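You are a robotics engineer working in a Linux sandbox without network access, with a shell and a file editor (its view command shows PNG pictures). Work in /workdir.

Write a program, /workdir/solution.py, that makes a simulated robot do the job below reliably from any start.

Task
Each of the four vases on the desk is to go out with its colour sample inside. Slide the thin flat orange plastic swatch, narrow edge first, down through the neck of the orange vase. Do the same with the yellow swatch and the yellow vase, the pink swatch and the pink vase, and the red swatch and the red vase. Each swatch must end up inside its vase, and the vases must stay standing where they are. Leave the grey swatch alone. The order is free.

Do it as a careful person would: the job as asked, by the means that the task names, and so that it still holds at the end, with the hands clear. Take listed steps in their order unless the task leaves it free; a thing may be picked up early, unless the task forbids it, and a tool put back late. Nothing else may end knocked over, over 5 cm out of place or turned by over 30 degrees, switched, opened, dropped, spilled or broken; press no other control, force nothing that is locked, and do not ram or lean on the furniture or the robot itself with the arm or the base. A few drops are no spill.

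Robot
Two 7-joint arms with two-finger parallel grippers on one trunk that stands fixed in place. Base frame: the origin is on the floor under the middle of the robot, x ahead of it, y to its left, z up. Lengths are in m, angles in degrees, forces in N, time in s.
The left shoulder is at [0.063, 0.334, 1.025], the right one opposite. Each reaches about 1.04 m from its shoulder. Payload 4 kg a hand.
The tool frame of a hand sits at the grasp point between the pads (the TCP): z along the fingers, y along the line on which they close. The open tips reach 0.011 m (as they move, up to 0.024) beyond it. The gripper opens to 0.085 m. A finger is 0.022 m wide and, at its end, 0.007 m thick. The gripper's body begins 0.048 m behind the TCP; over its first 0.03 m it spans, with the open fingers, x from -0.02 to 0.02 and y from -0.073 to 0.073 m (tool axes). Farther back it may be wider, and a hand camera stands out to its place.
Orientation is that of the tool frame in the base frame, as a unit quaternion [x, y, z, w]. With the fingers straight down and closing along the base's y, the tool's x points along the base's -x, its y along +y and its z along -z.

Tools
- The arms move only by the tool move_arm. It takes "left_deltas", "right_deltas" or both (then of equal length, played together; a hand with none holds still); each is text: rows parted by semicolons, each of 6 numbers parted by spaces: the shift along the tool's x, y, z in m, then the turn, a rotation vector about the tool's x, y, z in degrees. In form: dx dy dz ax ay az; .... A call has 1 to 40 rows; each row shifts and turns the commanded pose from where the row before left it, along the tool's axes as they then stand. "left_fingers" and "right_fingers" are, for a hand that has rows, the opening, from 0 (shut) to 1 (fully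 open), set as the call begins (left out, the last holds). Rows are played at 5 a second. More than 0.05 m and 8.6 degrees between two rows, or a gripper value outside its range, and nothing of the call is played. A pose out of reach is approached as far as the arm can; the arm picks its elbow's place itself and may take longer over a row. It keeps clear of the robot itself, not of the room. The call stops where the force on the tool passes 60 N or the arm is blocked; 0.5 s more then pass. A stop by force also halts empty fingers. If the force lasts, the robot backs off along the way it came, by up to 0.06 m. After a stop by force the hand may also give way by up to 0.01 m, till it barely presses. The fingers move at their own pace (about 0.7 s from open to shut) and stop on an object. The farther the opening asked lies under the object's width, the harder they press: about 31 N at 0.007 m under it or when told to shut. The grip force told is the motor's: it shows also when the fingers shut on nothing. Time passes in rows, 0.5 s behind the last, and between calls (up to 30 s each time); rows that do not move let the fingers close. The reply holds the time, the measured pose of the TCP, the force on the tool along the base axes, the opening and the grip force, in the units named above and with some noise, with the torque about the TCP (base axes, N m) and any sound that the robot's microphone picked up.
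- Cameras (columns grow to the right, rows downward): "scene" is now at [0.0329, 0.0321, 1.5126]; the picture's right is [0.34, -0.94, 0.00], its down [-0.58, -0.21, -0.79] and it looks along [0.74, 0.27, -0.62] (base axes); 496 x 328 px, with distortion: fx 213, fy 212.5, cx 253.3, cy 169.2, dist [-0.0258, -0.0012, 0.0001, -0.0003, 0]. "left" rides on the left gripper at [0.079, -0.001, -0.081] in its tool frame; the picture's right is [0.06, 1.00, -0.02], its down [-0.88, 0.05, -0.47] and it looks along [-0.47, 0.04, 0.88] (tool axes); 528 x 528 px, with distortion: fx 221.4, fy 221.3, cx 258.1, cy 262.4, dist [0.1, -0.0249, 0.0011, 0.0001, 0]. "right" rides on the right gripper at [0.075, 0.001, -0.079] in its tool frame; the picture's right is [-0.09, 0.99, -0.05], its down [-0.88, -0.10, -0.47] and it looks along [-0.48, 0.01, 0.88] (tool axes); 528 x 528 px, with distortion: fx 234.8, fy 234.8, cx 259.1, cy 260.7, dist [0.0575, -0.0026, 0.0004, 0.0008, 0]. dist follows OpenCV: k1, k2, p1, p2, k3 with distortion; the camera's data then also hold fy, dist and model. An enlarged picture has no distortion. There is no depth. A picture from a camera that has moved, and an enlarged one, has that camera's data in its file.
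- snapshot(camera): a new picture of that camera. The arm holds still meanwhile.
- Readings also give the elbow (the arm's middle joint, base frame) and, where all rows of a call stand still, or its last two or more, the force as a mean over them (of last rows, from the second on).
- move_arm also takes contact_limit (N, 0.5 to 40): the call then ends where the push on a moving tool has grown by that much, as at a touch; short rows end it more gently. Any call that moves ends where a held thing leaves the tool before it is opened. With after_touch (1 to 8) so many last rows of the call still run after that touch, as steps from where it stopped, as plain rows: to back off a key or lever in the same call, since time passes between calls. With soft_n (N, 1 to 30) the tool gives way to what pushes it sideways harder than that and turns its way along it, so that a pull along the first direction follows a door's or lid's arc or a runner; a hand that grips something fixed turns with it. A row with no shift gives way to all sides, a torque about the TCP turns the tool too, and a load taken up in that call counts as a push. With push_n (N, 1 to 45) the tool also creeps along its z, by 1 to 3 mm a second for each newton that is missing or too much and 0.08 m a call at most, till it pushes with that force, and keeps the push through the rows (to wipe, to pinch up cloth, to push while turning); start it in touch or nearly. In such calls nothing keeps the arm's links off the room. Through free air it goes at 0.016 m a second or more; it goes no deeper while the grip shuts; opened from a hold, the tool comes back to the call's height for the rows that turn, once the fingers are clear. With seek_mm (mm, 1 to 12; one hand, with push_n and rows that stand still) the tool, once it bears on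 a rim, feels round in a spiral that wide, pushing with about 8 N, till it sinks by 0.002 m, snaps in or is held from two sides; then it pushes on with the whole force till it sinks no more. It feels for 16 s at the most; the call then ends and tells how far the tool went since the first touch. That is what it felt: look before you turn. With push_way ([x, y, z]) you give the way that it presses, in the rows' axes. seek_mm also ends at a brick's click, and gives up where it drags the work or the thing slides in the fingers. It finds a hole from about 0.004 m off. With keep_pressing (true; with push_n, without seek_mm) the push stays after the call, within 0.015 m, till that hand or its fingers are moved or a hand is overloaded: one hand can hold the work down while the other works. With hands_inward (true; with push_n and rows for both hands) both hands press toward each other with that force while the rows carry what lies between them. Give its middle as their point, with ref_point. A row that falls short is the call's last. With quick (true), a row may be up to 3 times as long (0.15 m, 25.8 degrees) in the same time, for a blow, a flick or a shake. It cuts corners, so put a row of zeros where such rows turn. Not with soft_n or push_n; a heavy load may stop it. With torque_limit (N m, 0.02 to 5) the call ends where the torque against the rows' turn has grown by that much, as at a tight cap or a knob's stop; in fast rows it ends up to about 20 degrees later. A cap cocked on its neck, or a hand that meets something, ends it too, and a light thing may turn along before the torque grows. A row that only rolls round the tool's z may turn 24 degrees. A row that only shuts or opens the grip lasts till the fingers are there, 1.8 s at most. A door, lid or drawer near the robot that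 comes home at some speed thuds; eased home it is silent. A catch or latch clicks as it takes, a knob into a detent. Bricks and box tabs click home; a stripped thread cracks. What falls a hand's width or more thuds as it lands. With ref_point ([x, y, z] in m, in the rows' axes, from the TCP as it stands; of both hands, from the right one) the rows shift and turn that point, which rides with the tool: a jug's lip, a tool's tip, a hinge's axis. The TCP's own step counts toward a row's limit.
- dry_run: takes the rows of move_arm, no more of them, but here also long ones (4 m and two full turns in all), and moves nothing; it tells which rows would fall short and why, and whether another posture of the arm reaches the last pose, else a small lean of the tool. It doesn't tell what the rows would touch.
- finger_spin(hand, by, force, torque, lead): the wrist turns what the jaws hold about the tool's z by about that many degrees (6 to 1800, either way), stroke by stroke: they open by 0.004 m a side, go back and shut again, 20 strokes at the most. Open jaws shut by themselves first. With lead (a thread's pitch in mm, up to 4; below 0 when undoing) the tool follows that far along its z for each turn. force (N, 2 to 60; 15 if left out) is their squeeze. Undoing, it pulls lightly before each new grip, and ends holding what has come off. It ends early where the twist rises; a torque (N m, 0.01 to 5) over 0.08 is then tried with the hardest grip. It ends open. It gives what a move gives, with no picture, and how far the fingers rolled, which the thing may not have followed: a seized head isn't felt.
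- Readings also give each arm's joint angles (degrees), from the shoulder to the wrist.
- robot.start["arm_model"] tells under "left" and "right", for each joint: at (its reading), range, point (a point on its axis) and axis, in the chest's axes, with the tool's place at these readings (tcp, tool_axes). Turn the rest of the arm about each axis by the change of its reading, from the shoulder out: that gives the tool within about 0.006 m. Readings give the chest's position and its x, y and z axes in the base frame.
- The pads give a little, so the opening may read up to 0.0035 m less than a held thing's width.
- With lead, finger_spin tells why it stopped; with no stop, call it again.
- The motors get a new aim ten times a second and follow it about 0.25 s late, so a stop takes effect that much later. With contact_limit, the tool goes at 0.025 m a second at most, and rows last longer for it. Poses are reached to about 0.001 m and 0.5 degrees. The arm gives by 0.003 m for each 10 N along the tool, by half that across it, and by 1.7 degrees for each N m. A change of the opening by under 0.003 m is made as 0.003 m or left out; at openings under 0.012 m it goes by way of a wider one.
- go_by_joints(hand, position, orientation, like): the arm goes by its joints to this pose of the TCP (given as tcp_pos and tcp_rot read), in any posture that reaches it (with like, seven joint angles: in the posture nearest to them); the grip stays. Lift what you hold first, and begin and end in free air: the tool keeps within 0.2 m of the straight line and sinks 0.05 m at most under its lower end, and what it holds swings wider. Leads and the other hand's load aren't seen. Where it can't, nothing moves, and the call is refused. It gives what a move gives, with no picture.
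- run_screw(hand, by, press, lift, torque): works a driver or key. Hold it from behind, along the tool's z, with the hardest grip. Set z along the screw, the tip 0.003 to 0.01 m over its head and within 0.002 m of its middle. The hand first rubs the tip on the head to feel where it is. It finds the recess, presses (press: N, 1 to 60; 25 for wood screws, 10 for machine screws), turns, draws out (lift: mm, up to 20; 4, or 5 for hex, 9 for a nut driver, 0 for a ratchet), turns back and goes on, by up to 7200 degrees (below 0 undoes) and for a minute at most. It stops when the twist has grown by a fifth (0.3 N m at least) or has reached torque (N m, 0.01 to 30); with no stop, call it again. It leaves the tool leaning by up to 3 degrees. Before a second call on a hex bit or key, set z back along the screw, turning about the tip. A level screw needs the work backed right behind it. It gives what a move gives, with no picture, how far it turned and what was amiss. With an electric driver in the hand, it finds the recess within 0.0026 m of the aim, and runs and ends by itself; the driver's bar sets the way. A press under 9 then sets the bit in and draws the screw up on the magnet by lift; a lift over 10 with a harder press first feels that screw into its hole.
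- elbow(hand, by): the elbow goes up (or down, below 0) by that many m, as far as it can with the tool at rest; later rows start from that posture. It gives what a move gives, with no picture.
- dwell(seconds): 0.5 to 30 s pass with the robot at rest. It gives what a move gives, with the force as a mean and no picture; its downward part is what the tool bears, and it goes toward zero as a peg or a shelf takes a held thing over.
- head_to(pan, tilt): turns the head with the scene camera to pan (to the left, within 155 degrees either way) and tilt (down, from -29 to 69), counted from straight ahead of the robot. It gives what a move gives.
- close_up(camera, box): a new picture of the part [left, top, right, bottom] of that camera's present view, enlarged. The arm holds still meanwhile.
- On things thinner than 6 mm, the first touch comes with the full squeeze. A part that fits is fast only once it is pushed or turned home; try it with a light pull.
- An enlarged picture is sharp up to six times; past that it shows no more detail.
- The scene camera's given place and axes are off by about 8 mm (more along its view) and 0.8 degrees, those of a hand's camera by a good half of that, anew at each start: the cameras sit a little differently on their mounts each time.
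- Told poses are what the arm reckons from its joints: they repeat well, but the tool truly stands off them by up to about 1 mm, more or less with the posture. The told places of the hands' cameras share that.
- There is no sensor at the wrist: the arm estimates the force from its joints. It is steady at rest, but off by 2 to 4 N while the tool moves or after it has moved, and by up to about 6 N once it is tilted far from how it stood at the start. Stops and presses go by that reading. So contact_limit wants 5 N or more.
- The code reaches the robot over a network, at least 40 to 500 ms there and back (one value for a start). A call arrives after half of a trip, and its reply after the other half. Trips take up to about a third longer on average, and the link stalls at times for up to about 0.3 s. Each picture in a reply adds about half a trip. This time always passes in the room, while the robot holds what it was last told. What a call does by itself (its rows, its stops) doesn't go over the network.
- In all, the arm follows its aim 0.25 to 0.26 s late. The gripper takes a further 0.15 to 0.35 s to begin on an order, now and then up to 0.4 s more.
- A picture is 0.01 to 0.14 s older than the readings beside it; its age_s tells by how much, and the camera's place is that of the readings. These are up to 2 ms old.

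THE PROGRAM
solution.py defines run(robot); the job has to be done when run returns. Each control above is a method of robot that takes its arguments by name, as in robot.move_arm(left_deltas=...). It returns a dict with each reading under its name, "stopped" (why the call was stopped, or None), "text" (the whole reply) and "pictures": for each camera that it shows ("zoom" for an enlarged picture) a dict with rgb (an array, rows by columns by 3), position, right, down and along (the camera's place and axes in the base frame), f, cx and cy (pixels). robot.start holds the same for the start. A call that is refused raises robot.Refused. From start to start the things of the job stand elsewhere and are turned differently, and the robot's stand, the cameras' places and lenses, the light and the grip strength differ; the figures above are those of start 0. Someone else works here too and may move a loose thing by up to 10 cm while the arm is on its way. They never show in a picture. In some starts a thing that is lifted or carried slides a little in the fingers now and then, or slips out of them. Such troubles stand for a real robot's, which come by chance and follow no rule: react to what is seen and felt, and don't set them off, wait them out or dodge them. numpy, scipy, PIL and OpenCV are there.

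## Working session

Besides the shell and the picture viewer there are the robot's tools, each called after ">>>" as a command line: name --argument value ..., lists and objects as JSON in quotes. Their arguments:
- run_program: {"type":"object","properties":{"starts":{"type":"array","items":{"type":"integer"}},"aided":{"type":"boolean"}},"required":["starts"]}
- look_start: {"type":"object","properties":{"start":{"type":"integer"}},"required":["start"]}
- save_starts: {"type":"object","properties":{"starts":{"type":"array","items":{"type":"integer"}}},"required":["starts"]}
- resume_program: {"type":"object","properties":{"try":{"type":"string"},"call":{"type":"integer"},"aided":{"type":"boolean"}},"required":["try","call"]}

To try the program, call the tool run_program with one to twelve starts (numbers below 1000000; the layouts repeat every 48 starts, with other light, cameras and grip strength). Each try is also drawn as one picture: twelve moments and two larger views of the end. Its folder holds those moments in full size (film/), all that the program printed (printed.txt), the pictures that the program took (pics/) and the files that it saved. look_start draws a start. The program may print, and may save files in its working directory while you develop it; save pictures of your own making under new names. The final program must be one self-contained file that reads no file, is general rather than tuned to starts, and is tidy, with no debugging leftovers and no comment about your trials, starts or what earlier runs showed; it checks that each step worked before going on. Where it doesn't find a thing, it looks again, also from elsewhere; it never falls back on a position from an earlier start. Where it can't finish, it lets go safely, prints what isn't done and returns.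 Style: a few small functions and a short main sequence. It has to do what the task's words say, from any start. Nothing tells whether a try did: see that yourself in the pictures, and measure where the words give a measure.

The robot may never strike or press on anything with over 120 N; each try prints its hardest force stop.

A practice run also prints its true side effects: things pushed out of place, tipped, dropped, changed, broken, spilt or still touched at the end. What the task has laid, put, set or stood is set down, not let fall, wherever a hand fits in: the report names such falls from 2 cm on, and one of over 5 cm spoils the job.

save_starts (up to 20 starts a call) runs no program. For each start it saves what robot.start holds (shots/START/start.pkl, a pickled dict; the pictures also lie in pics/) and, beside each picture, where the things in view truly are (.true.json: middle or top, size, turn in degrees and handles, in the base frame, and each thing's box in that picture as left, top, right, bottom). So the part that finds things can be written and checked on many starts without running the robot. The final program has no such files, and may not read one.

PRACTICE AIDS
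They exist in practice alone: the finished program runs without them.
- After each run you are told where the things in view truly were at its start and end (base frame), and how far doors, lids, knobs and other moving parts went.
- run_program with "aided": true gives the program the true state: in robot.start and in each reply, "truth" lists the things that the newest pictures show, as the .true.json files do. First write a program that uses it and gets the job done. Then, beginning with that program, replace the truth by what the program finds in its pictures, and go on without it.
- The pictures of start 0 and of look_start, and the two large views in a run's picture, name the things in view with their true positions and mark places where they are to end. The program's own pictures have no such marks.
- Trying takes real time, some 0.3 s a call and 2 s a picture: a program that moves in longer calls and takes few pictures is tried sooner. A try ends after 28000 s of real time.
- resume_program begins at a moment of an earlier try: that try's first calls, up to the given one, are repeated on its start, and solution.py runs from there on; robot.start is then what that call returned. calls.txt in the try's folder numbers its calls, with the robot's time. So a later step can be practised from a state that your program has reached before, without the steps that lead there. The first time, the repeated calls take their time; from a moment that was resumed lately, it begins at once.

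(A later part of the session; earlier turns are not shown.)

```bash
cd /workdir && cat > dev/brief.py <<'EOF'
import sys,glob,re
for d in sorted(glob.glob(f'runs/{sys.argv[1]}_*')):
    out=[]
    for l in open(d+'/printed.txt'):
        w=l.split()
        if l.startswith('PLAN'): out.append(f"| {w[1][0]}{w[2][0].upper()} {w[3][:5]} c{w[8]} s{w[12]} t{w[14]}")
        elif l.startswith('  HELD'):
            v=[float(x) for x in re.findall(r'-?\d+\.\d*',l)]
            if max(map(abs,v))>4: out.append(f"H(a{v[0]:.0f} p{v[4]:.0f} y{v[5]:.0f} {last})")
        elif l.startswith('  #'): last=w[0]
        elif w and w!=['.']: out.append(f"<{l.strip().split(': ',1)[-1][:60] if not l.startswith(('Not','Stop')) else l.strip()} {last}>")
    print(d[9:],*[o for i,o in enumerate(out) if i==0 or o!=out[i-1]])
EOF
python3 dev/brief.py 012
```

```text
start1 | pL shift c3.9 s20 t30 | pL inser c0.3 s0 t30 H(a1 p5 y0 #59) | rL inser c0.3 s0 t30 | oR inser c0.6 s0 t15 | yR shift c3.8 s0 t21 | yR inser c0.6 s0 t15 <the swatch slipped out #182> | yR shift c9.9 s0 t9 | yR inser c2.3 s0 t15 H(a0 p7 y0 #221) <All four swatches are in their vases. #240>
start13 | pL inser c0.4 s0 t20 | rL inser c0.4 s0 t20 H(a0 p5 y2 #70) | oR inser c0.3 s0 t25 | yR inser c0.3 s0 t30 <the swatch is not where it was #131> | yR inser c0.4 s0 t35 H(a-1 p-5 y1 #148) <All four swatches are in their vases. #167>
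start14 | pL inser c0.5 s0 t20 | rL slide c17.9 s-24 t20 | rL slide c18.0 s7 t40 | rL inser c4.9 s0 t30 | oR shift c3.7 s0 t24 | oR inser c0.3 s0 t30 | yR shift c7.3 s0 t12 | yR inser c0.5 s0 t25 <the swatch slipped out #216> | yR inser c4.1 s0 t15 H(a-0 p6 y-0 #233) <All four swatches are in their vases. #252>
start18 | pL shift c4.3 s20 t30 <the fingers missed the swatch #37> | pL inser c5.3 s0 t25 H(a0 p4 y1 #54) | rL shift c8.3 s-20 t27 | rL inser c1.1 s0 t20 | oR inser c2.4 s0 t15 | yR slide c9.7 s1 t20 | yR shift c6.8 s-10 t15 | yR inser c2.0 s0 t30 <All four swatches are in their vases. #234>
start2 | pL shift c6.0 s90 t30 <there is no way to a handy place #41> | pL shift c6.9 s40 t39 <the fingers missed the swatch #58> | pL shift c8.0 s50 t27 <the fingers missed the swatch #75> | pL shift c8.4 s-50 t33 <the fingers missed the swatch #92> | rL inser c3.3 s0 t15 H(a-0 p8 y2 #109) | oR inser c0.3 s0 t30 | yR inser c0.8 s0 t15 | pL shift c6.6 s90 t27 | pL inser c0.3 s0 t30 H(a2 p7 y1 #232) <All four swatches are in their vases. #251>
start22 | pL inser c0.4 s0 t30 | rL shift c3.7 s0 t21 | rL inser c0.6 s0 t15 | oR shift c4.1 s-10 t27 | oR inser c1.3 s0 t20 | yR slide c8.9 s38 t30 | yR inser c4.3 s0 t15 <things have moved #192> | yR shift c5.0 s20 t33 | yR inser c0.3 s0 t30 <All four swatches are in their vases. #250>
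start4 | pL shift c8.1 s-50 t30 <the fingers missed the swatch #37> | pL slide c8.0 s-71 t25 | pL shift c7.3 s90 t36 | pL inser c0.3 s0 t30 | rL shift c8.4 s0 t18 | rL inser c0.7 s0 t15 | oR inser c0.8 s0 t15 <the arm fell short (out of reach) #178> | oR inser c3.9 s0 t15 | yR inser c0.5 s0 t35 H(a1 p7 y-0 #228) <All four swatches are in their vases. #247>
start5 | pL inser c1.8 s0 t25 | rL slide c19.7 s47 t35 | rL slide c19.9 s32 t25 | rL slide c21.5 s17 t25 | rL slide c22.3 s32 t25 | oR inser c0.3 s0 t25 <the swatch slipped out #140> | oR slide c10.4 s-81 t25 | oR shift c5.9 s0 t6 | oR inser c1.8 s0 t20 | yR shift c5.0 s0 t12 | yR inser c0.6 s0 t15 H(a1 p5 y-0 #251) | rL slide c22.1 s32 t20 | rL shift c16.1 s-20 t27 <the fingers missed the swatch #302> | rL shift c11.6 s0 t27 | rL inser c0.3 s0 t25 H(a2 p8 y-1 #341) <All four swatches are in their vases. #360>
```

```bash
cd /workdir && wc -l dev/main.py && sed -n 1,420p dev/main.py
```

```text
965 dev/main.py
"""Slide each colour swatch, narrow edge first, into the vase of its colour.

Vases and swatches are found by fitting their shapes to coloured outlines. A swatch is pinched by its
long edges at one end with the hand leaning, turned to hang upright, lowered through the neck and let
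go. One that can't be pinched like that where it lies is first shifted to a place where it can.
Poses are 4x4 matrices in the base frame; lengths are in m and angles in degrees.
"""
import itertools
from collections import namedtuple
from contextlib import suppress
from functools import partial

import cv2
import numpy as np
from scipy import ndimage
from scipy.optimize import least_squares
from scipy.spatial.transform import Rotation

COLOURS = ("pink", "red", "orange", "yellow")
# Where the colours lie in the plane of (red - green, green - blue) / brightness, with the desk's wood as white.
TINTS = {"pink": ((0.06, -0.2), (0.2, -0.08), (0.38, -0.08), (0.5, -0.45), (0.08, -0.5)),
         "red": ((0.3, -0.19), (0.27, 0), (0.32, 0.16), (0.65, 0.26), (1, 0.2), (1, -0.3), (0.5, -0.27)),
         "orange": ((0.19, -0.08), (0.31, -0.08), (0.9, 0), (0.35, 0.7), (0.22, 0.25)),
         "yellow": ((-0.12, 0.12), (0, 0.14), (0.12, 0.28), (0.33, 0.7), (0.1, 1), (-0.15, 1)),
         "grey": ((-0.04, -0.13), (-0.16, -0.08), (-0.22, -0.3), (-0.04, -0.32)),
         "blue": ((-0.35, -0.15), (-0.12, -0.38), (-0.25, -0.8), (-0.75, -0.3))}
LEAST_BRIGHTNESS = {"grey": 0.4, "blue": 0.8}
REDNESS = {"red": (0.29, 2), "orange": (-2, 0.5)}  # of a patch as a whole: single pixels of these two look alike

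# Shapes at unit scale; the scale itself is measured.
VASE_HEIGHT = 0.13
VASE_RINGS = ((0, 0.028), (0.032, 0.0385), (0.101, 0.0252), (VASE_HEIGHT, 0.0306))  # height, radius
LENGTH, WIDTH, THICKNESS, ROUNDING = 0.07, 0.03, 0.004, 0.005
TALL_THINGS = np.array([(-0.17, 0.19), (0.16, 0.01)])  # where printer and paper roll begin, from the mat's near left corner

FULL_OPENING = 0.085
PAD_WIDTH = 0.022
HAND_CAMERA = np.array([0.079, 0, -0.08])
# Balls that cover a finger: x, y at shut jaws, share of the jaw's travel, z from the tip, radius.
FINGER_BALLS = np.array([(-0.0075, 0.0035, 1, -0.0035, 0.005), (0.0075, 0.0035, 1, -0.0035, 0.005),
                         (0, 0.005, 1, -0.018, 0.012), (0, 0.007, 1, -0.03, 0.013), (0, 0.014, 1, -0.05, 0.022),
                         (0, 0.032, 0.5, -0.072, 0.022), (0, 0.046, 0.15, -0.092, 0.022)])
# Balls that cover the rest of the hand, with its camera and the wrist: x, y, z, radius.
BODY_BALLS = np.array([(0, 0, -0.07, 0.033), *((0, 0, z, 0.041) for z in np.linspace(-0.1, -0.25, 7)),
                       (0, 0, -0.28, 0.052), (0, 0, -0.31, 0.06), (-0.03, 0, -0.093, 0.022), (-0.03, 0, -0.11, 0.022),
                       (0.08, 0, -0.096, 0.028), *((0.058, y, -0.148, 0.025) for y in (-0.03, 0, 0.03))])
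FOREARM_RADIUS = 0.055
UP = np.array([0.0, 0.0, 1.0])
END = -0.28  # where a swatch is pinched for its vase: a share of its length, from its middle
SEARCH_OFFSETS = np.array([(0, 0), (-0.08, 0.15), (-0.08, -0.15)])
ROUNDS, GRIPS_IN_A_ROW = 4, 4

Grip = namedtuple("Grip", "pose opening width cost")
Plan = namedtuple("Plan", "cost arm grip action")
Sighting = namedtuple("Sighting", "view thing place outline share")


class Setback(Exception):
    """A step did not work out."""


# ---------------------------------------------------------------- geometry

def unit(vectors):
    return vectors / np.linalg.norm(vectors, axis=-1, keepdims=True)


def wrap(angles, period=360):
    return (angles + period / 2) % period - period / 2


def apart(place, other):
    return np.linalg.norm(place[..., :2] - other[..., :2], axis=-1)


def vector(*parts):
    return np.stack(np.broadcast_arrays(*parts), -1).astype(float)


def grid(*values):
    return [axis.ravel() for axis in np.meshgrid(*values, indexing="ij")]


def shift(offsets):
    poses = np.tile(np.eye(4), (*np.shape(offsets)[:-1], 1, 1))
    poses[..., :3, 3] = offsets
    return poses


def turn(axes, *angles):
    angles = vector(*angles)
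    poses = shift(np.zeros((*angles.shape[:-1], 3)))
    poses.reshape(-1, 4, 4)[:, :3, :3] = Rotation.from_euler(axes, angles.reshape(-1, len(axes)), True).as_matrix()
    return poses


def position(poses):
    return poses[..., :3, 3]


def transform(poses, points):
    return points @ np.swapaxes(poses[..., :3, :3], -1, -2) + position(poses)[..., None, :]


def difference(pose, other):
    """The shift (base axes) and the rotation vector (own axes) that lead from one pose to the other."""
    return position(other) - position(pose), Rotation.from_matrix(pose[:3, :3].T @ other[:3, :3]).as_rotvec(True)


def alike(pose, other, distance, angle):
    offset, rotation = difference(pose, other)
    return np.linalg.norm(offset) < distance and np.linalg.norm(rotation) < angle


def euler(rotations):
    """The turns about z, y and z that make up the rotations."""
    (_, _, xz), (_, _, yz), (zx, zy, zz) = np.moveaxis(rotations, (-2, -1), (0, 1))
    return np.degrees(vector(np.arctan2(yz, xz), np.arccos(zz.clip(-1, 1)), np.arctan2(zy, -zx)))


def leaning(heading, tilt, roll=0):
    """The tool pointing down and `tilt` toward `heading`, its camera on that side unless it is rolled."""
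    return turn("ZYZ", heading, 180 - tilt, 180 + roll)


def tip_reach(opening):
    """How far the fingertips reach beyond the TCP: they swing on an arc as the jaws close."""
    return np.sqrt(0.0572 ** 2 - (opening / 2 - 0.0052) ** 2) - 0.0328


def closing_sink(poses, opening, width):
    """How far the fingertips sink as the jaws close from an opening to a width."""
    return (tip_reach(opening) - tip_reach(width)) * poses[..., 2, 2]


def finger_balls(opening):
    """Centres (tool frame) and radii of the balls of both fingers."""
    x, y, travel, z, radii = np.repeat(FINGER_BALLS, 2, 0).T
    opening = np.asarray(opening)[..., None]
    return vector(x, (y + travel * opening / 2) * np.resize([1, -1], len(x)), z + tip_reach(opening)), radii


def hull(corners):
    return corners[cv2.convexHull(corners.astype(np.float32), returnPoints=False)[:, 0]]


def outside(corners, points):
    """How far points in a plane lie outside the convex hull of the corners (below 0: inside)."""
    corners = hull(corners)
    normals = unit((np.roll(corners, -1, 0) - corners)[:, ::-1] * [1, -1])
    return (points @ normals.T - (corners * normals).sum(1)).max(-1)


def convex_parts(kind):
    """Corners of the convex parts of a nine-sided vase or of a swatch, about the middle of its foot."""
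    if kind == "vase":
        angles = np.radians(np.arange(0, 360, 40))
        rings = [vector(radius * np.cos(angles), radius * np.sin(angles), z) for z, radius in VASE_RINGS]
        return [np.vstack(rings[:-1]), np.vstack(rings[-2:])]
    end, side, z, angles = grid((-1, 1), (-1, 1), (0, THICKNESS), np.radians((0, 45, 90)))
    return [vector(end * (LENGTH / 2 - ROUNDING * (1 - np.cos(angles))),
                   side * (WIDTH / 2 - ROUNDING * (1 - np.sin(angles))), z)]


SHAPES = {kind: convex_parts(kind) for kind in ("vase", "swatch")}


# ---------------------------------------------------------------- seeing

class Camera:
    """What has been learnt about a camera: how it is off on its mount, and how it renders the desk's wood."""

    def __init__(self):
        self.mount_error = np.zeros(6)
        self.wood = np.array([180.0, 150.0, 120.0])

    def balance(self, rgb):
        hue, saturation, value = cv2.split(cv2.cvtColor(rgb, cv2.COLOR_RGB2HSV))
        wood = (hue < 35) & (saturation > 40) & (saturation < 150) & (value > 70)
        if wood.mean() > 0.1:
            self.wood = np.median(rgb[wood & (value >= np.median(value[wood]))], 0)
        return cv2.GaussianBlur(rgb / self.wood, (0, 0), 0.7)


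class View:
    """A picture as the outlines of its coloured patches, in undistorted pixels from the optical axis."""

    def __init__(self, camera, picture):
        self.camera, self.f, self.origin = camera, picture["f"], np.array(picture["position"])
        self.axes = np.column_stack([picture["right"], picture["down"], picture["along"]])
        lens = np.array([[self.f, 0, picture["cx"]], [0, picture.get("fy", self.f), picture["cy"]], [0, 0, 1]])
        distortion = np.array(picture.get("dist", np.zeros(5)), float)
        red, green, blue = cv2.split(camera.balance(picture["rgb"]))
        brightness = np.max([red, green, blue], 0) + 0.05
        chroma = (red - green) + 1j * (green - blue)
        tints = vector(chroma.real, chroma.imag) / brightness[..., None]
        self.outlines = {}
        for colour, corners in TINTS.items():
            mask = (outside(np.array(corners), tints) < 0) & (brightness > LEAST_BRIGHTNESS.get(colour, 0))
            patches, count = ndimage.label(ndimage.binary_opening(mask, np.ones((3, 3))))
            redness = ndimage.mean(tints @ (1, -1), patches, np.arange(count) + 1)
            least, most = REDNESS.get(colour, (-2, 2))
            mask = np.r_[False, (least < redness) & (redness < most)][patches]
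            self.outlines[colour] = [cv2.undistortPoints(edge[:, None], lens, distortion)[:, 0] * self.f
                                     for edge in self.trace(mask, chroma) if len(edge) > 24]

    @staticmethod
    def trace(mask, chroma):
        """The edge of each patch, to a fraction of a pixel, but not where the picture's border cuts it."""
        steps = np.linspace(-3, 3, 13)[:, None, None]
        for contour in cv2.findContours(mask.astype(np.uint8), cv2.RETR_LIST, cv2.CHAIN_APPROX_NONE)[0]:
            if cv2.contourArea(contour, oriented=True) < -50:
                edge = contour[:, 0].astype(float)
                outward = unit(ndimage.gaussian_filter1d(edge, 2, 0, order=1, mode="wrap")[:, ::-1] * [-1, 1] + 1e-9)
                across = ndimage.map_coordinates(chroma, (edge + steps * outward).T[::-1], order=1, mode="nearest")
                filled = ((across - across[:, -1:]) / (across[:, :1] - across[:, -1:] + 1e-9)).real.clip(0, 1)
                clear = ((edge > 2) & (edge < np.array(mask.shape[::-1]) - 3)).all(1)
                yield (edge + outward * (filled.sum(1, keepdims=True) / 2 - 3))[clear]

    def pose(self):
        pose = shift(self.origin + self.axes @ self.camera.mount_error[:3])
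        pose[:3, :3] = self.axes @ cv2.Rodrigues(self.camera.mount_error[3:])[0]
        return pose

    def project(self, points):
        local = transform(np.linalg.inv(self.pose()), points)
        return self.f * local[:, :2] / np.maximum(local[:, 2:], 0.01)

    def rays(self, pixels):
        return unit(vector(*pixels.T, self.f) @ self.pose()[:3, :3].T)

    def on_level(self, pixels, z):
        """Where the rays through the pixels come down to the height z."""
        origin, rays = position(self.pose()), self.rays(pixels)
        return origin[:2] + rays[:, :2] * (z - origin[2]) / np.minimum(rays[:, 2:], -0.05)

    def misfit(self, parts, pixels):
        """How far the pixels lie outside the picture of a shape."""
        return np.min([outside(self.project(part), pixels) for part in parts], 0)

    def fit(self, shape, guess, spread, outline):
        """Fit shape(values) to an outline: the values, the pixels on its edge, and the share of the edge seen."""
        sparse = outline[::1 + len(outline) // 120]
        values = guess
        for slack in (4, 1):
            values = least_squares(lambda v: np.r_[self.misfit(shape(v), sparse), (v - guess) / spread], values,
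                                   x_scale=spread, loss="cauchy", f_scale=slack, ftol=1e-3, max_nfev=25).x
        corners = np.vstack(shape(values))
        tolerance = 1 + 0.001 * self.f / np.linalg.norm(corners.mean(0) - self.origin)
        pixels = outline[abs(self.misfit(shape(values), outline)) < tolerance]
        edge = hull(self.project(corners))
        return values, pixels, len(pixels) / abs(edge - np.roll(edge, 1, 0)).max(1).sum()


def cross_sight(first, second):
    """Where two (view, outline) pairs show one patch of a vase's size: its middle and their disagreement."""
    origins = np.array([view.origin for view, _ in (first, second)])
    rays = np.array([view.rays(outline.mean(0)) for view, outline in (first, second)])
    ranges = np.linalg.lstsq(rays.T * [1, -1], origins[1] - origins[0], rcond=None)[0]
    points = origins + ranges[:, None] * rays
    sizes = [np.sqrt(cv2.contourArea(hull(outline).astype(np.float32))) * (point - view.origin) @ view.axes[:, 2] / view.f
             for (view, outline), point in zip((first, second), points)]
    plausible = 0.055 < min(sizes) and max(sizes) < 0.14 and in_workspace(points[0]) and 0.5 < points[0, 2] < 1.1
    return points.mean(0), np.linalg.norm(points[0] - points[1]) if plausible else np.inf


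def in_workspace(place):
    return 0.3 < place[0] < 1.1 and abs(place[1]) < 0.75


class Desk:
    """What the cameras have shown. A thing is (colour, kind); its place is x, y and its turn."""

    def __init__(self, robot):
        self.robot = robot
        self.cameras = {name: Camera() for name in ("scene", "left", "right")}
        self.z, self.scale = 0.0, 1.0
        self.places = {}
        self.inserted = set()  # colours whose swatch was last held in its vase's mouth
        self.tried = []  # poses of the grips tried so far
        self.mat = self.top = None  # points that span the mat, and the part of the top known to be there
        self.keep_out = []  # near right corners of the zones where tall things stand, left of the mat

    def pose(self, places):
        x, y, yaw = np.moveaxis(places, -1, 0)
        return shift(vector(x, y, self.z)) @ turn("Z", yaw)

    def shape(self, kind, pose):
        return [transform(pose, part * self.scale) for part in SHAPES[kind]]

    def rim_z(self):
        return self.z + VASE_HEIGHT * self.scale

    def off_swatch(self, places, points):
        """How far points are from a swatch that lies at these places."""
        local = transform(np.linalg.inv(self.pose(places)), points)
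        return np.linalg.norm((abs(local) - self.scale * np.array([LENGTH / 2, WIDTH / 2, THICKNESS])).clip(0), axis=-1)

    def off_mat(self, points):
        return np.full(points.shape[:-1], np.inf) if self.mat is None else outside(self.mat, points[..., :2])

    def others(self, thing):
        return np.array([place for other, place in self.places.items() if other != thing])

    def view(self, name):
        if name != "scene":
            return View(self.cameras[name], self.robot.snapshot(camera=name)["pictures"][name])
        whole = self.robot.start["pictures"]["scene"]
        middle = np.array(whole["rgb"].shape[1::-1]) / 2
        half = middle * min(1, 0.68 * whole["f"] / middle[0])
        box = [int(side) for side in (*(middle - half), *(middle + half))]
        return View(self.cameras[name], self.robot.close_up(camera=name, box=box)["pictures"]["zoom"])

    def trust(self, thing, place):
        """What speaks for a thing being at this place, on the scale of a seen share of its edge."""
        if not in_workspace(place) or any(other != thing and other[1] == thing[1] and apart(place, there) < 0.02
                                          for other, there in self.places.items()):
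            return -np.inf
        if thing in self.places:
            return np.interp(apart(place, self.places[thing]), (0.01, 0.03, 0.12, 0.2), (0.3, 0, 0, -0.3))
        return 0 if self.top is None or outside(self.top, place[:2]) < 0.1 else -0.3

    def locate(self, view, thing):
        """The best sighting of a thing that stands or lies on the desk, or None."""
        colour, kind = thing
        best, best_score = None, 0.8 if colour == "grey" else 0.65
        for outline in view.outlines[colour]:
            if kind == "swatch":
                for vase in (place for (_, other), place in self.places.items() if other == "vase"):
                    outline = outline[view.misfit(self.shape("vase", self.pose(vase)), outline) > 2.5]
            if len(outline) < 24:
                continue
            level = self.z + np.vstack(SHAPES[kind])[:, 2].mean() * self.scale
            middle = view.on_level(outline.mean(0, keepdims=True), level)[0]
            _, sides, yaw = cv2.minAreaRect(view.on_level(outline, level).astype(np.float32))
            least, most = (0.05, np.inf) if kind == "vase" else (0.035, 0.13)
            if not (in_workspace(middle) and least < max(sides) < most):
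                continue
            guesses = [np.r_[middle, yaw + 90 * (sides[0] < sides[1])]]
            if thing in self.places and apart(middle, self.places[thing]) < max(sides):
                guesses.insert(0, self.places[thing])
            for guess in guesses:
                place, pixels, share = view.fit(lambda at: self.shape(kind, self.pose(at)), guess, (0.1, 0.1, 200), outline)
                if share + self.trust(thing, place) > best_score:
                    best, best_score = Sighting(view, thing, place, pixels, share), share + self.trust(thing, place)
                if len(pixels) > 0.8 * len(outline):
                    break
        return best

    def is_news(self, seen):
        """Whether a sighting fits the place known so far worse than the view's own errors explain."""
        if seen.thing not in self.places:
            return True
        misfits = seen.view.misfit(self.shape(seen.thing[1], self.pose(self.places[seen.thing])), seen.outline)
        return np.sqrt(np.mean(misfits ** 2)) * seen.share > 0.9

    def read(self, view):
        """Sight all things in a view and bring their places up to date."""
        things = [(colour, "vase") for colour in COLOURS]
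        if view.camera is not self.cameras["scene"]:
            things += sorted(((colour, "swatch") for colour in (*COLOURS, "grey")),
                             key=lambda thing: (thing not in self.places, thing[0] in self.inserted))
        sightings = []
        for seen in filter(None, (self.locate(view, thing) for thing in things)):
            if self.is_news(seen):
                self.places[seen.thing] = seen.place
            sightings.append(seen)
        return sightings

    def look(self, *names):
        """Look with these cameras; gives the things that the last one shows."""
        for name in names:
            sightings = self.read(self.view(name))
        return {seen.thing for seen in sightings}

    def find_vases(self, views):
        """Rough sightings of the vases while the desk's height is unknown, from where lines of sight cross."""
        sightings, heights, self.places = [], [], {}
        for colour in COLOURS:
            patches = [(view, outline) for view in views for outline in view.outlines[colour]]
            crossings = [(*cross_sight(*pair), pair) for pair in itertools.combinations(patches, 2)
                         if pair[0][0] is not pair[1][0]]
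            crossings = [crossing for crossing in crossings if all(apart(crossing[0], taken) > 0.05 for taken in self.places.values())]
            middle, error, pair = min(crossings, key=lambda crossing: crossing[1], default=(None, np.inf, None))
            if error < 0.04:
                self.places[colour, "vase"] = np.r_[middle[:2], 0]
                sightings += [Sighting(view, (colour, "vase"), self.places[colour, "vase"], outline, 1)
                              for view, outline in pair]
                heights.append(middle[2] - VASE_HEIGHT / 2)
                self.z = np.median(heights)
        return sightings

    def adjust(self, sightings):
        """Fit the cameras' mounts, the desk's height, the scale and the places to all sightings together."""
        sightings = [seen for seen in sightings if seen.share > 0.65 and apart(seen.place, self.places[seen.thing]) < 0.025]
        things = sorted({seen.thing for seen in sightings})
        doubt = np.r_[np.repeat([0.007, 0.012], 3), np.tile(np.repeat([0.004, 0.007], 3), 2), 0.1, 0.3,
                      np.ravel([(0.1, 0.1, 200, 0.0001 if kind == "vase" else 0.003) for _, kind in things])]
        guess = np.r_[np.zeros(18), self.z, self.scale, np.ravel([(*self.places[thing], 0) for thing in things])]

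        def misfits(steps):
            values = guess + steps * doubt
            for camera, error in zip(self.cameras.values(), values[:18].reshape(3, 6)):
                camera.mount_error = error
            self.z, self.scale = values[18:20]
            shapes = {}
            for thing, (*place, raised) in zip(things, values[20:].reshape(-1, 4)):
                self.places[thing] = np.array(place)
                shapes[thing] = self.shape(thing[1], shift(raised * UP) @ self.pose(self.places[thing]))
            return np.concatenate([steps, *(seen.view.misfit(shapes[seen.thing], seen.outline[::4]) for seen in sightings)])

        steps = np.zeros(len(guess))
        for loss in ("soft_l1", "cauchy"):
            steps = least_squares(misfits, steps, loss=loss, ftol=1e-4, max_nfev=25).x
        misfits(steps)

    def measure_top(self, views):
        patches = [view.on_level(max(view.outlines["blue"], key=len), self.z) for view in views if view.outlines["blue"]]
        self.top = np.array([place[:2] for place in self.places.values()])
        corner = self.top.max(0)
```

```bash
cd /workdir && sed -n 420,760p dev/main.py
```

```text
        corner = self.top.max(0)
        if patches:
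            self.mat = cv2.boxPoints(cv2.minAreaRect(np.vstack(patches).astype(np.float32)))
            self.top = np.vstack([self.top, self.mat])
            corner = self.mat[np.argmax(self.mat @ (-1, 1))]
        self.keep_out = corner + TALL_THINGS


# ---------------------------------------------------------------- moving

class Arm:
    """One arm: its readings, its moves, and for planning a ball-hinge-ball model of it with the elbow up."""

    def __init__(self, robot, hand):
        model = robot.start["arm_model"][hand]
        points = np.array([*model["point"], model["tcp"]])
        self.robot, self.hand, self.side = robot, hand, 1 if hand == "left" else -1
        self.shoulder = np.r_[points[0, :2], points[1, 2]] + robot.start["chest position"]
        self.upper, self.fore, self.tool = np.linalg.norm(np.diff(points[1::2], axis=0), axis=1)
        self.limits = np.array(model["range"])[:, 1]
        self.reply = robot.start
        self.aim = self.pose()
        self.home = shift([0.5, 0.35 * self.side, 1.18]) @ leaning(-18 * self.side, 45)

    def reading(self, name):
        return np.array(self.reply[f"{self.hand}_{name}"])

    def pose(self):
        pose = shift(self.reading("tcp_pos"))
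        pose[:3, :3] = Rotation.from_quat(self.reading("tcp_rot")).as_matrix()
        return pose

    def holds(self):
        return self.reading("finger_force") > 5 and self.reading("grip_width") > 0.002

    def links(self, poses):
        """Elbow and wrist for poses of the tool."""
        wrist = position(poses) - self.tool * poses[..., :3, 2]
        span = np.linalg.norm(wrist - self.shoulder, axis=-1, keepdims=True)
        ahead = (wrist - self.shoulder) / span
        cosine = np.clip((self.upper ** 2 + span ** 2 - self.fore ** 2) / (2 * self.upper * span), -1, 0.9999)
        upward = unit(UP - ahead[..., 2:] * ahead)
        return self.shoulder + self.upper * (cosine * ahead + np.sqrt(1 - cosine ** 2) * upward), wrist

    def joints(self, poses):
        elbow, wrist = self.links(poses)
        upper, fore = unit(elbow - self.shoulder), unit(wrist - elbow)
        hinge = unit(np.cross(upper, fore))
        ahead = np.cross(hinge, UP)
        first = np.degrees(vector(np.arctan2(ahead[..., 1], ahead[..., 0]), np.arctan2((upper * ahead).sum(-1), upper[..., 2]),
                                  0, np.arccos((upper * fore).sum(-1))))
        last = euler(np.stack([np.cross(hinge, fore), hinge, fore], -2) @ poses[..., :3, :3])
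        return np.concatenate([first, wrap(last + [0, 0, 180])], -1)

    def sweeps(self, goals):
        """Paths from the present pose to the goals along which all joints turn evenly."""
        angles = np.linspace(self.joints(self.aim), self.joints(goals), 13).T
        wrist = (shift(self.shoulder) @ turn("ZYZ", *angles[:3]) @ shift(self.upper * UP)
                 @ turn("Y", angles[3]) @ shift(self.fore * UP))
        return wrist @ turn("ZYZ", angles[4], angles[5], angles[6] + 180) @ shift(self.tool * UP)

    def raised(self, poses, z):
        """The poses lifted to the height z, and drawn in toward the shoulder as far as the reach demands."""
        poses = shift(vector(0, 0, np.maximum(z - position(poses)[..., 2], 0))) @ poses
        x, y, up = np.moveaxis(self.links(poses)[1] - self.shoulder, -1, 0)
        allowed = np.sqrt(np.maximum((self.upper + self.fore - 0.02) ** 2 - up ** 2, 0))
        excess = np.maximum(1 - allowed / np.hypot(x, y), 0)
        return shift(vector(-excess * x, -excess * y, 0)) @ poses

    def unwind(self):
        """Go home by the joints, into the posture of the model."""
        like = self.joints(self.home) * [-self.side, 1, self.side, 1, self.side, 1, self.side]
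        with suppress(self.robot.Refused):
            self.reply = self.robot.go_by_joints(hand=self.hand, position=position(self.home).tolist(), like=like.tolist(),
                                                 orientation=Rotation.from_matrix(self.home[:3, :3]).as_quat().tolist())
        self.aim = self.pose()

    def follow(self, *path, step=0.04, **options):
        """Go straight from pose to pose; tells whether the tool got to the last."""
        rows = []
        for start, end in zip([self.aim, *path], path):
            offset, rotation = difference(start, end)
            count = 1 + int(max(np.linalg.norm(offset) / step, np.linalg.norm(rotation) / 8))
            turned = Rotation.from_rotvec(np.outer(np.arange(count) / count, rotation), True)
            rows += [np.r_[along, rotation] / count for along in turned.inv().apply(offset @ start[:3, :3])]
        rows = [" ".join(f"{value:.6f}" for value in row) for row in (*rows, np.zeros(6))]
        for first in range(0, len(rows), 40):
            self.reply = self.robot.move_arm(**{f"{self.hand}_deltas": "; ".join(rows[first:first + 40])}, **options)
            if self.reply["stopped"]:
                break
        arrived = not self.reply["stopped"] and alike(self.pose(), path[-1], 0.005, 2)
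        self.aim = path[-1] if arrived else self.pose()
        return arrived

    def move(self, *path, **options):
        """Follow a path that has to be gone to its end, and with what is held."""
        held = self.holds()
        arrived = self.follow(*path, **options)
        if held and not self.holds():
            raise Setback("the swatch slipped out")
        if not arrived:
            raise Setback(f"the arm fell short ({self.reply['stopped'] or 'out of reach'})")

    def touch_down(self, depth):
        """Sink slowly by up to this depth; tells whether something was met."""
        self.follow(shift(-depth * UP) @ self.aim, step=0.0015, contact_limit=6)
        return bool(self.reply["stopped"])

    def set_jaws(self, opening):
        self.follow(self.aim, **{f"{self.hand}_fingers": float(min(opening / FULL_OPENING, 1))})


# ---------------------------------------------------------------- planning

def clearance(desk, arm, poses, opening, ignore=(), held=None):
    """The least room round hand, forearm and held swatch (given in the tool frame), for each pose."""
    fingers, finger_radii = finger_balls(opening)
    body = transform(poses, BODY_BALLS[:, :3])
    balls = [(transform(poses, fingers), finger_radii), (body, BODY_BALLS[:, 3]),
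             (np.linspace(*arm.links(poses), 6, axis=-2), np.full(6, FOREARM_RADIUS))]
    if held is not None:
        spine = vector(np.linspace(-1, 1, 3) * (LENGTH - WIDTH) / 2 * desk.scale, 0, 0)
        balls.append((transform(poses @ held, spine), np.full(3, 0.6 * WIDTH * desk.scale)))
    centres, radii = np.concatenate([b[0] for b in balls], -2), np.concatenate([b[1] for b in balls])
    x, y, z = np.moveaxis(centres, -1, 0)
    gaps = [arm.side * y + 0.25, *(np.maximum(near - x, right - y) for near, right in desk.keep_out)]
    girth = desk.scale * np.interp((z - desk.z) / desk.scale, *np.transpose(VASE_RINGS[1::2]))
    for thing, place in desk.places.items():
        if thing in ignore:
            continue
        if thing[1] == "vase":
            gaps.append(np.hypot(np.maximum(apart(centres, place) - girth, 0), np.maximum(z - desk.rim_z(), 0)))
        else:
            gaps.append(3 * desk.off_swatch(place, centres) - 2 * radii + 0.005)  # a swatch may be passed more closely
    return np.minimum((np.min(gaps, 0) - radii).min(-1), (body[..., 2] - BODY_BALLS[:, 3]).min(-1) - desk.z)


def shortfall(values, least, ample):
    """0 where the values are ample all along a path, 1 where one is the least allowed, and inf under that."""
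    lack = np.maximum(ample - values.min(-1), 0) / (ample - least)
    return np.where(lack > 1, np.inf, lack ** 2)


def path_cost(desk, arm, paths, opening, ignore=(), held=None):
    """Grows as a path passes close to things, stretches the arm, straightens the wrist or nears a joint's end."""
    spare = arm.upper + arm.fore - np.linalg.norm(arm.links(paths)[1] - arm.shoulder, axis=-1)
    joints = np.unwrap(arm.joints(paths), period=360, axis=-2)
    cost = 3 * (shortfall(spare, 0.004, 0.02) + shortfall(joints[..., 5], 5, 22)
                + shortfall((arm.limits - abs(joints)).min(-1), 6, 20) + shortfall(-abs(joints).max(-1), -165, -115))
    possible = np.isfinite(cost)
    room = clearance(desk, arm, paths[possible], np.broadcast_to(opening, cost.shape)[possible, None], ignore, held)
    cost[possible] += 12 * (shortfall(room, 0, 0.03) + shortfall(room, 0, 0.01))
    return cost


def descents(desk, arm, poses):
    """Straight paths from above the vases down to the poses."""
    return np.linspace(arm.raised(poses, desk.rim_z() + 0.08), poses, 7, axis=-3)


def on_corner(heading, tilt, opening):
    """The leaning tool with the lower corners of its pads at the origin's height, one on each side of it."""
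    return leaning(heading, tilt) @ shift(vector(PAD_WIDTH / 2 * np.sign(tilt), 0, -tip_reach(opening)))


def repeat_cost(desk, poses):
    return sum(3 * (np.linalg.norm((poses - tried) * [1, 1, 1, 10], axis=(-2, -1)) < 0.3) for tried in desk.tried)


def grips(desk, arm, colour, places, skews, tilts, offsets):
    """Ways to pinch a swatch with the pads' lower corners on the desk, with their costs.

    The hand leans by a tilt toward the swatch's length turned by a skew; the pads close at an offset
    (a share of the length) from the middle. At a skew of 90 degrees they close on the two ends.
    """
    end, skew, tilt, offset = grid((0, 180), skews, tilts, offsets)
    on_edge = abs(offset) < np.interp(abs(skew), (0, 40), (0.35, 0.05))
    end, skew, tilt, offset = end[on_edge], skew[on_edge], tilt[on_edge], offset[on_edge]
    slant = np.radians(abs(skew) % 90)
    width = desk.scale * np.where(skew == 90, LENGTH, WIDTH)
    needed = width / np.cos(slant) + PAD_WIDTH * np.tan(slant)
    opening = np.minimum(needed + 0.016, FULL_OPENING)
    spot = desk.pose(places)[..., None, :, :] @ turn("Z", end) @ shift(vector(offset * LENGTH * desk.scale, 0, 0))
    spot = spot @ turn("Z", skew) @ shift(vector(-THICKNESS * np.sign(tilt), 0, 0))
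    poses = spot @ on_corner(0, tilt, width)
    pads_on_mat = desk.off_mat(transform(spot, vector(0, np.outer(opening / 2 + 0.008, (-1, 1)), 0))) < 0.004
    uneven = (pads_on_mat[..., 0] != pads_on_mat[..., 1]) & (desk.off_mat(places[..., None, :]) > -0.004)
    touching = shift(vector(0, 0, -closing_sink(poses, opening, width))) @ poses
    cost = (path_cost(desk, arm, descents(desk, arm, touching), opening, [(colour, "swatch")])
            + 8 * shortfall((opening - needed)[:, None], 0.003, 0.016) + 8 * uneven + repeat_cost(desk, poses)
            + ((tilt - 30) / 25) ** 2 + abs(offset) + 6 * slant ** 2)
    return Grip(poses, opening, width, cost)


def end_grips(desk, arm, colour, places):
    """Grips at one end, from which the swatch can be hung upright."""
    return grips(desk, arm, colour, places, [0], np.arange(15, 56, 5), [END])


def shifting_grips(desk, arm, colour, place):
    return grips(desk, arm, colour, place, (*range(-50, 51, 10), 90), np.arange(-24, 55, 3), np.linspace(-0.32, 0.32, 5))


def best_grips(choice, count):
    return [Grip(*(field[index] for field in choice)) for index in np.argsort(choice.cost)[:count]
            if np.isfinite(choice.cost[index])]


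def as_held(desk, colour, grip):
    """The swatch's pose in the tool frame after a grip at its end, its x pointing to the free end."""
    heading = np.degrees(np.arctan2(grip.pose[1, 0], grip.pose[0, 0]))
    return np.linalg.inv(grip.pose) @ desk.pose(np.r_[desk.places[colour, "swatch"][:2], heading])


def entries(desk, arm, colour, held):
    """Ways into the vase from all round, with their costs.

    Each begins over the vase, with the hand steep enough for its camera to see all of it, turns the
    swatch upright in front of the mouth, and lowers it till the fingers near the rim.
    """
    from_lower_end = np.linalg.inv(held @ shift(desk.scale * np.array([LENGTH / 2, 0, THICKNESS / 2])))
    fingers, radii = finger_balls(WIDTH * desk.scale)
    lowest = (transform(from_lower_end, fingers)[:, 0] + radii).max() + 0.004
    slant = min(90, 40 + np.degrees(np.arcsin(held[2, 0])))
    aside, height, pitch = np.transpose([(0.01, 0.05, slant), (0, 0.01, 90), (0, lowest / 2, 90), (0, lowest, 90)])
    mouth = shift(np.r_[desk.places[colour, "vase"][:2], desk.rim_z()]) @ turn("Z", np.arange(0, 360, 15)[:, None])
    paths = mouth @ shift(vector(aside, 0, height)) @ turn("Y", pitch) @ from_lower_end
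    return paths, path_cost(desk, arm, paths, WIDTH * desk.scale + 0.012, [(colour, "vase")])


def handy_places(desk, arm, colour):
    """Free places near a swatch, off the mat's edge, where it could be gripped at its end; with their costs."""
    x, y, yaw = grid(np.arange(-0.21, 0.13, 0.03), np.arange(-0.21, 0.22, 0.03), np.arange(-50, 51, 25))
    places = vector(x, y, yaw) + desk.places[colour, "swatch"] * [1, 1, 0]
    free = ((outside(desk.top, places[:, :2]) < 0.01) & (abs(desk.off_mat(places)) > 0.55 * LENGTH * desk.scale)
            & (apart(places[:, None], desk.others((colour, "swatch"))).min(1) > 1.15 * LENGTH * desk.scale))
    if not free.any():
        raise Setback("there is no free place to shift the swatch to")
    return places[free], end_grips(desk, arm, colour, places[free]).cost.min(-1) + 8 * np.hypot(x, y)[free]


def plan_shift(desk, arm, colour, grip, places, costs):
    """The cost and the path of the best way, low or over the vases, to take the swatch to one of the places."""
    best = np.argsort(costs)[:80]
    start, places = desk.places[colour, "swatch"], places[best]
    held = np.linalg.inv(grip.pose) @ desk.pose(start)
    turns = wrap(places[:, 2] - start[2], 180)
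    stages = np.linspace(start, np.column_stack([places[:, :2], start[2] + turns]), 7, axis=1)
    low = shift(0.015 * UP) @ desk.pose(stages) @ np.linalg.inv(held)
    up, down = descents(desk, arm, low[:, 0])[:, ::-1], descents(desk, arm, low[:, -1])
    high = np.concatenate([up, arm.raised(low[:, 2:-1:2], position(up)[0, -1, 2]), down], 1)
    costs = costs[best] + abs(turns) / 90 + path_cost(desk, arm, down, grip.opening, [(colour, "swatch")])
    swatches = [thing for thing in desk.places if thing[1] == "swatch"]
    return min((option for paths, extra in ((low, 0), (high, 5))
                for option in zip(costs + extra + path_cost(desk, arm, paths[:, 1:], grip.width, swatches, held), paths)),
               key=lambda option: option[0])


def insertions(desk, arms, colour):
    for arm in arms:
        for grip in best_grips(end_grips(desk, arm, colour, desk.places[colour, "swatch"]), 5):
            yield Plan(grip.cost + entries(desk, arm, colour, as_held(desk, colour, grip))[1].min(), arm, grip, insert)


def shifts(desk, arms, colour):
    nearer = min(arms, key=lambda arm: apart(arm.shoulder, desk.places[colour, "vase"]))
    handy = handy_places(desk, nearer, colour)
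    for arm in arms:
        for grip in best_grips(shifting_grips(desk, arm, colour, desk.places[colour, "swatch"]), 12):
            cost = 3 + grip.cost + plan_shift(desk, arm, colour, grip, *handy)[0] / 3
            yield Plan(cost, arm, grip, partial(shift_swatch, handy_for=nearer))


def slides(desk, arms, colour):
    """Strokes of the shut fingertips, on top of a swatch or against an edge, to where it is easier to grip."""
    swatch = (colour, "swatch")
    place, others = desk.places[swatch], position(desk.pose(desk.others(swatch)))
    size, on_mat = desk.scale * np.array([LENGTH, WIDTH, THICKNESS]), desk.off_mat(place) < 0
    tops = transform(desk.pose(place), size * vector([0, -0.36, -0.36, 0.36, 0.36], [0, -0.25, 0.25, -0.25, 0.25], 1))
    heading, tilt = grid(np.arange(-180, 180, 15), np.arange(-20, 51, 5))
    for arm, angle, distance in itertools.product(arms, range(0, 360, 45), (0.03, 0.06)):
        way = turn("Z", place[2] + angle)[:3, 0]
        track = np.linspace(place, place + distance * way, 5)
        gaps = desk.off_swatch(track, others)
        if (gaps < np.minimum(0.04 * desk.scale, gaps[0] - 0.002)).any():
            continue
        outlook = min(shifting_grips(desk, arm, colour, track[-1]).cost.min(), 40 - 200 * gaps[-1].min()) / 2
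        outlook += 8 * (not on_mat and desk.off_mat(track[-1]) < min(0.03, desk.off_mat(place)))
        contacts = [(top, 0.003, 8 * on_mat + 60 * apart(top, place)) for top in tops]  # a swatch clings to the mat
        if angle % 90 == 0:
            behind = tops[0] - size[2] * UP - (size[angle // 90 % 2] / 2 + 0.014) * way
            contacts.append((behind, 0, 1 + 8 * (on_mat != (desk.off_mat(behind) < 0.004))))
        for spot, press, doubt in contacts:
            poses = shift(spot) @ on_corner(heading, tilt, 0)
            paths = np.concatenate([descents(desk, arm, shift(part * distance * way) @ poses) for part in (0, 0.5, 1)], 1)
            costs = path_cost(desk, arm, paths, 0, [swatch]) + repeat_cost(desk, poses) + ((tilt - 25) / 25) ** 2
            yield Plan(7 + doubt + outlook + costs.min(), arm, Grip(poses[np.argmin(costs)], 0, 0, costs.min()),
                       partial(slide_swatch, press=press, stroke=distance * way))


def make_plan(desk, arms, colour):
    """The best next thing to do with a swatch: insert it if that is easy, else make it easier."""
    plans = [Plan(np.inf, None, None, None)]
    for options, good_enough in ((insertions, 6), (shifts, 9), (slides, 1000)):
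        plans += options(desk, arms, colour)
        best = min(plans, key=lambda plan: plan.cost)
        if best.cost < good_enough:
            return best
    raise Setback("the swatch can't be reached where it lies")


# ---------------------------------------------------------------- steps

def travel(desk, arm, goals, costs=0, held=None):
    """Swing to the goal that costs least with the way to it, arching over what is in the way; gives its index."""
    sweeps = arm.sweeps(goals)
    arches = np.array([[0], [0.06], [0.14]])
    rise = arches[..., None] * np.sqrt(1 - np.linspace(-1, 1, sweeps.shape[1]) ** 2)
    routes = arm.raised(sweeps, position(sweeps)[..., 2] + rise)[:, :, 1:]
    room = clearance(desk, arm, routes, arm.reading("grip_width"), held=held)
    costs = costs + 10 * arches + 12 * shortfall(room, 0, 0.045) + abs(arm.joints(goals) - arm.joints(arm.aim)).sum(-1) / 150
    if held is not None:  # should the swatch slip out, it is to land on the desk and not in a vase
        track = position(routes @ held)[..., :2]
        costs += outside(desk.top, track).max(-1).clip(0) / 0.015
        costs += sum(12 * shortfall(apart(track, place), 0, 0.07) for thing, place in desk.places.items() if thing[1] == "vase")
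    if np.isinf(costs.min()):
        raise Setback("the arm has no clear way")
    arch, index = np.unravel_index(np.argmin(costs), costs.shape)
    arm.move(*routes[arch, index, :-1], goals[index])
    return index


def park(desk, *arms):
    for arm in arms:
        if not alike(arm.aim, arm.home, 0.01, 3):
            travel(desk, arm, arm.home[None])


def views_of(desk, arm, spot):
    """Pictures of a spot on the desk by the hand's camera, from the right, the left and straight above."""
    for heading, tilt, roll, ahead in ((30, 30, -40, 0), (-30, 30, 40, 0), (0, 22, 0, 0.05)):
```

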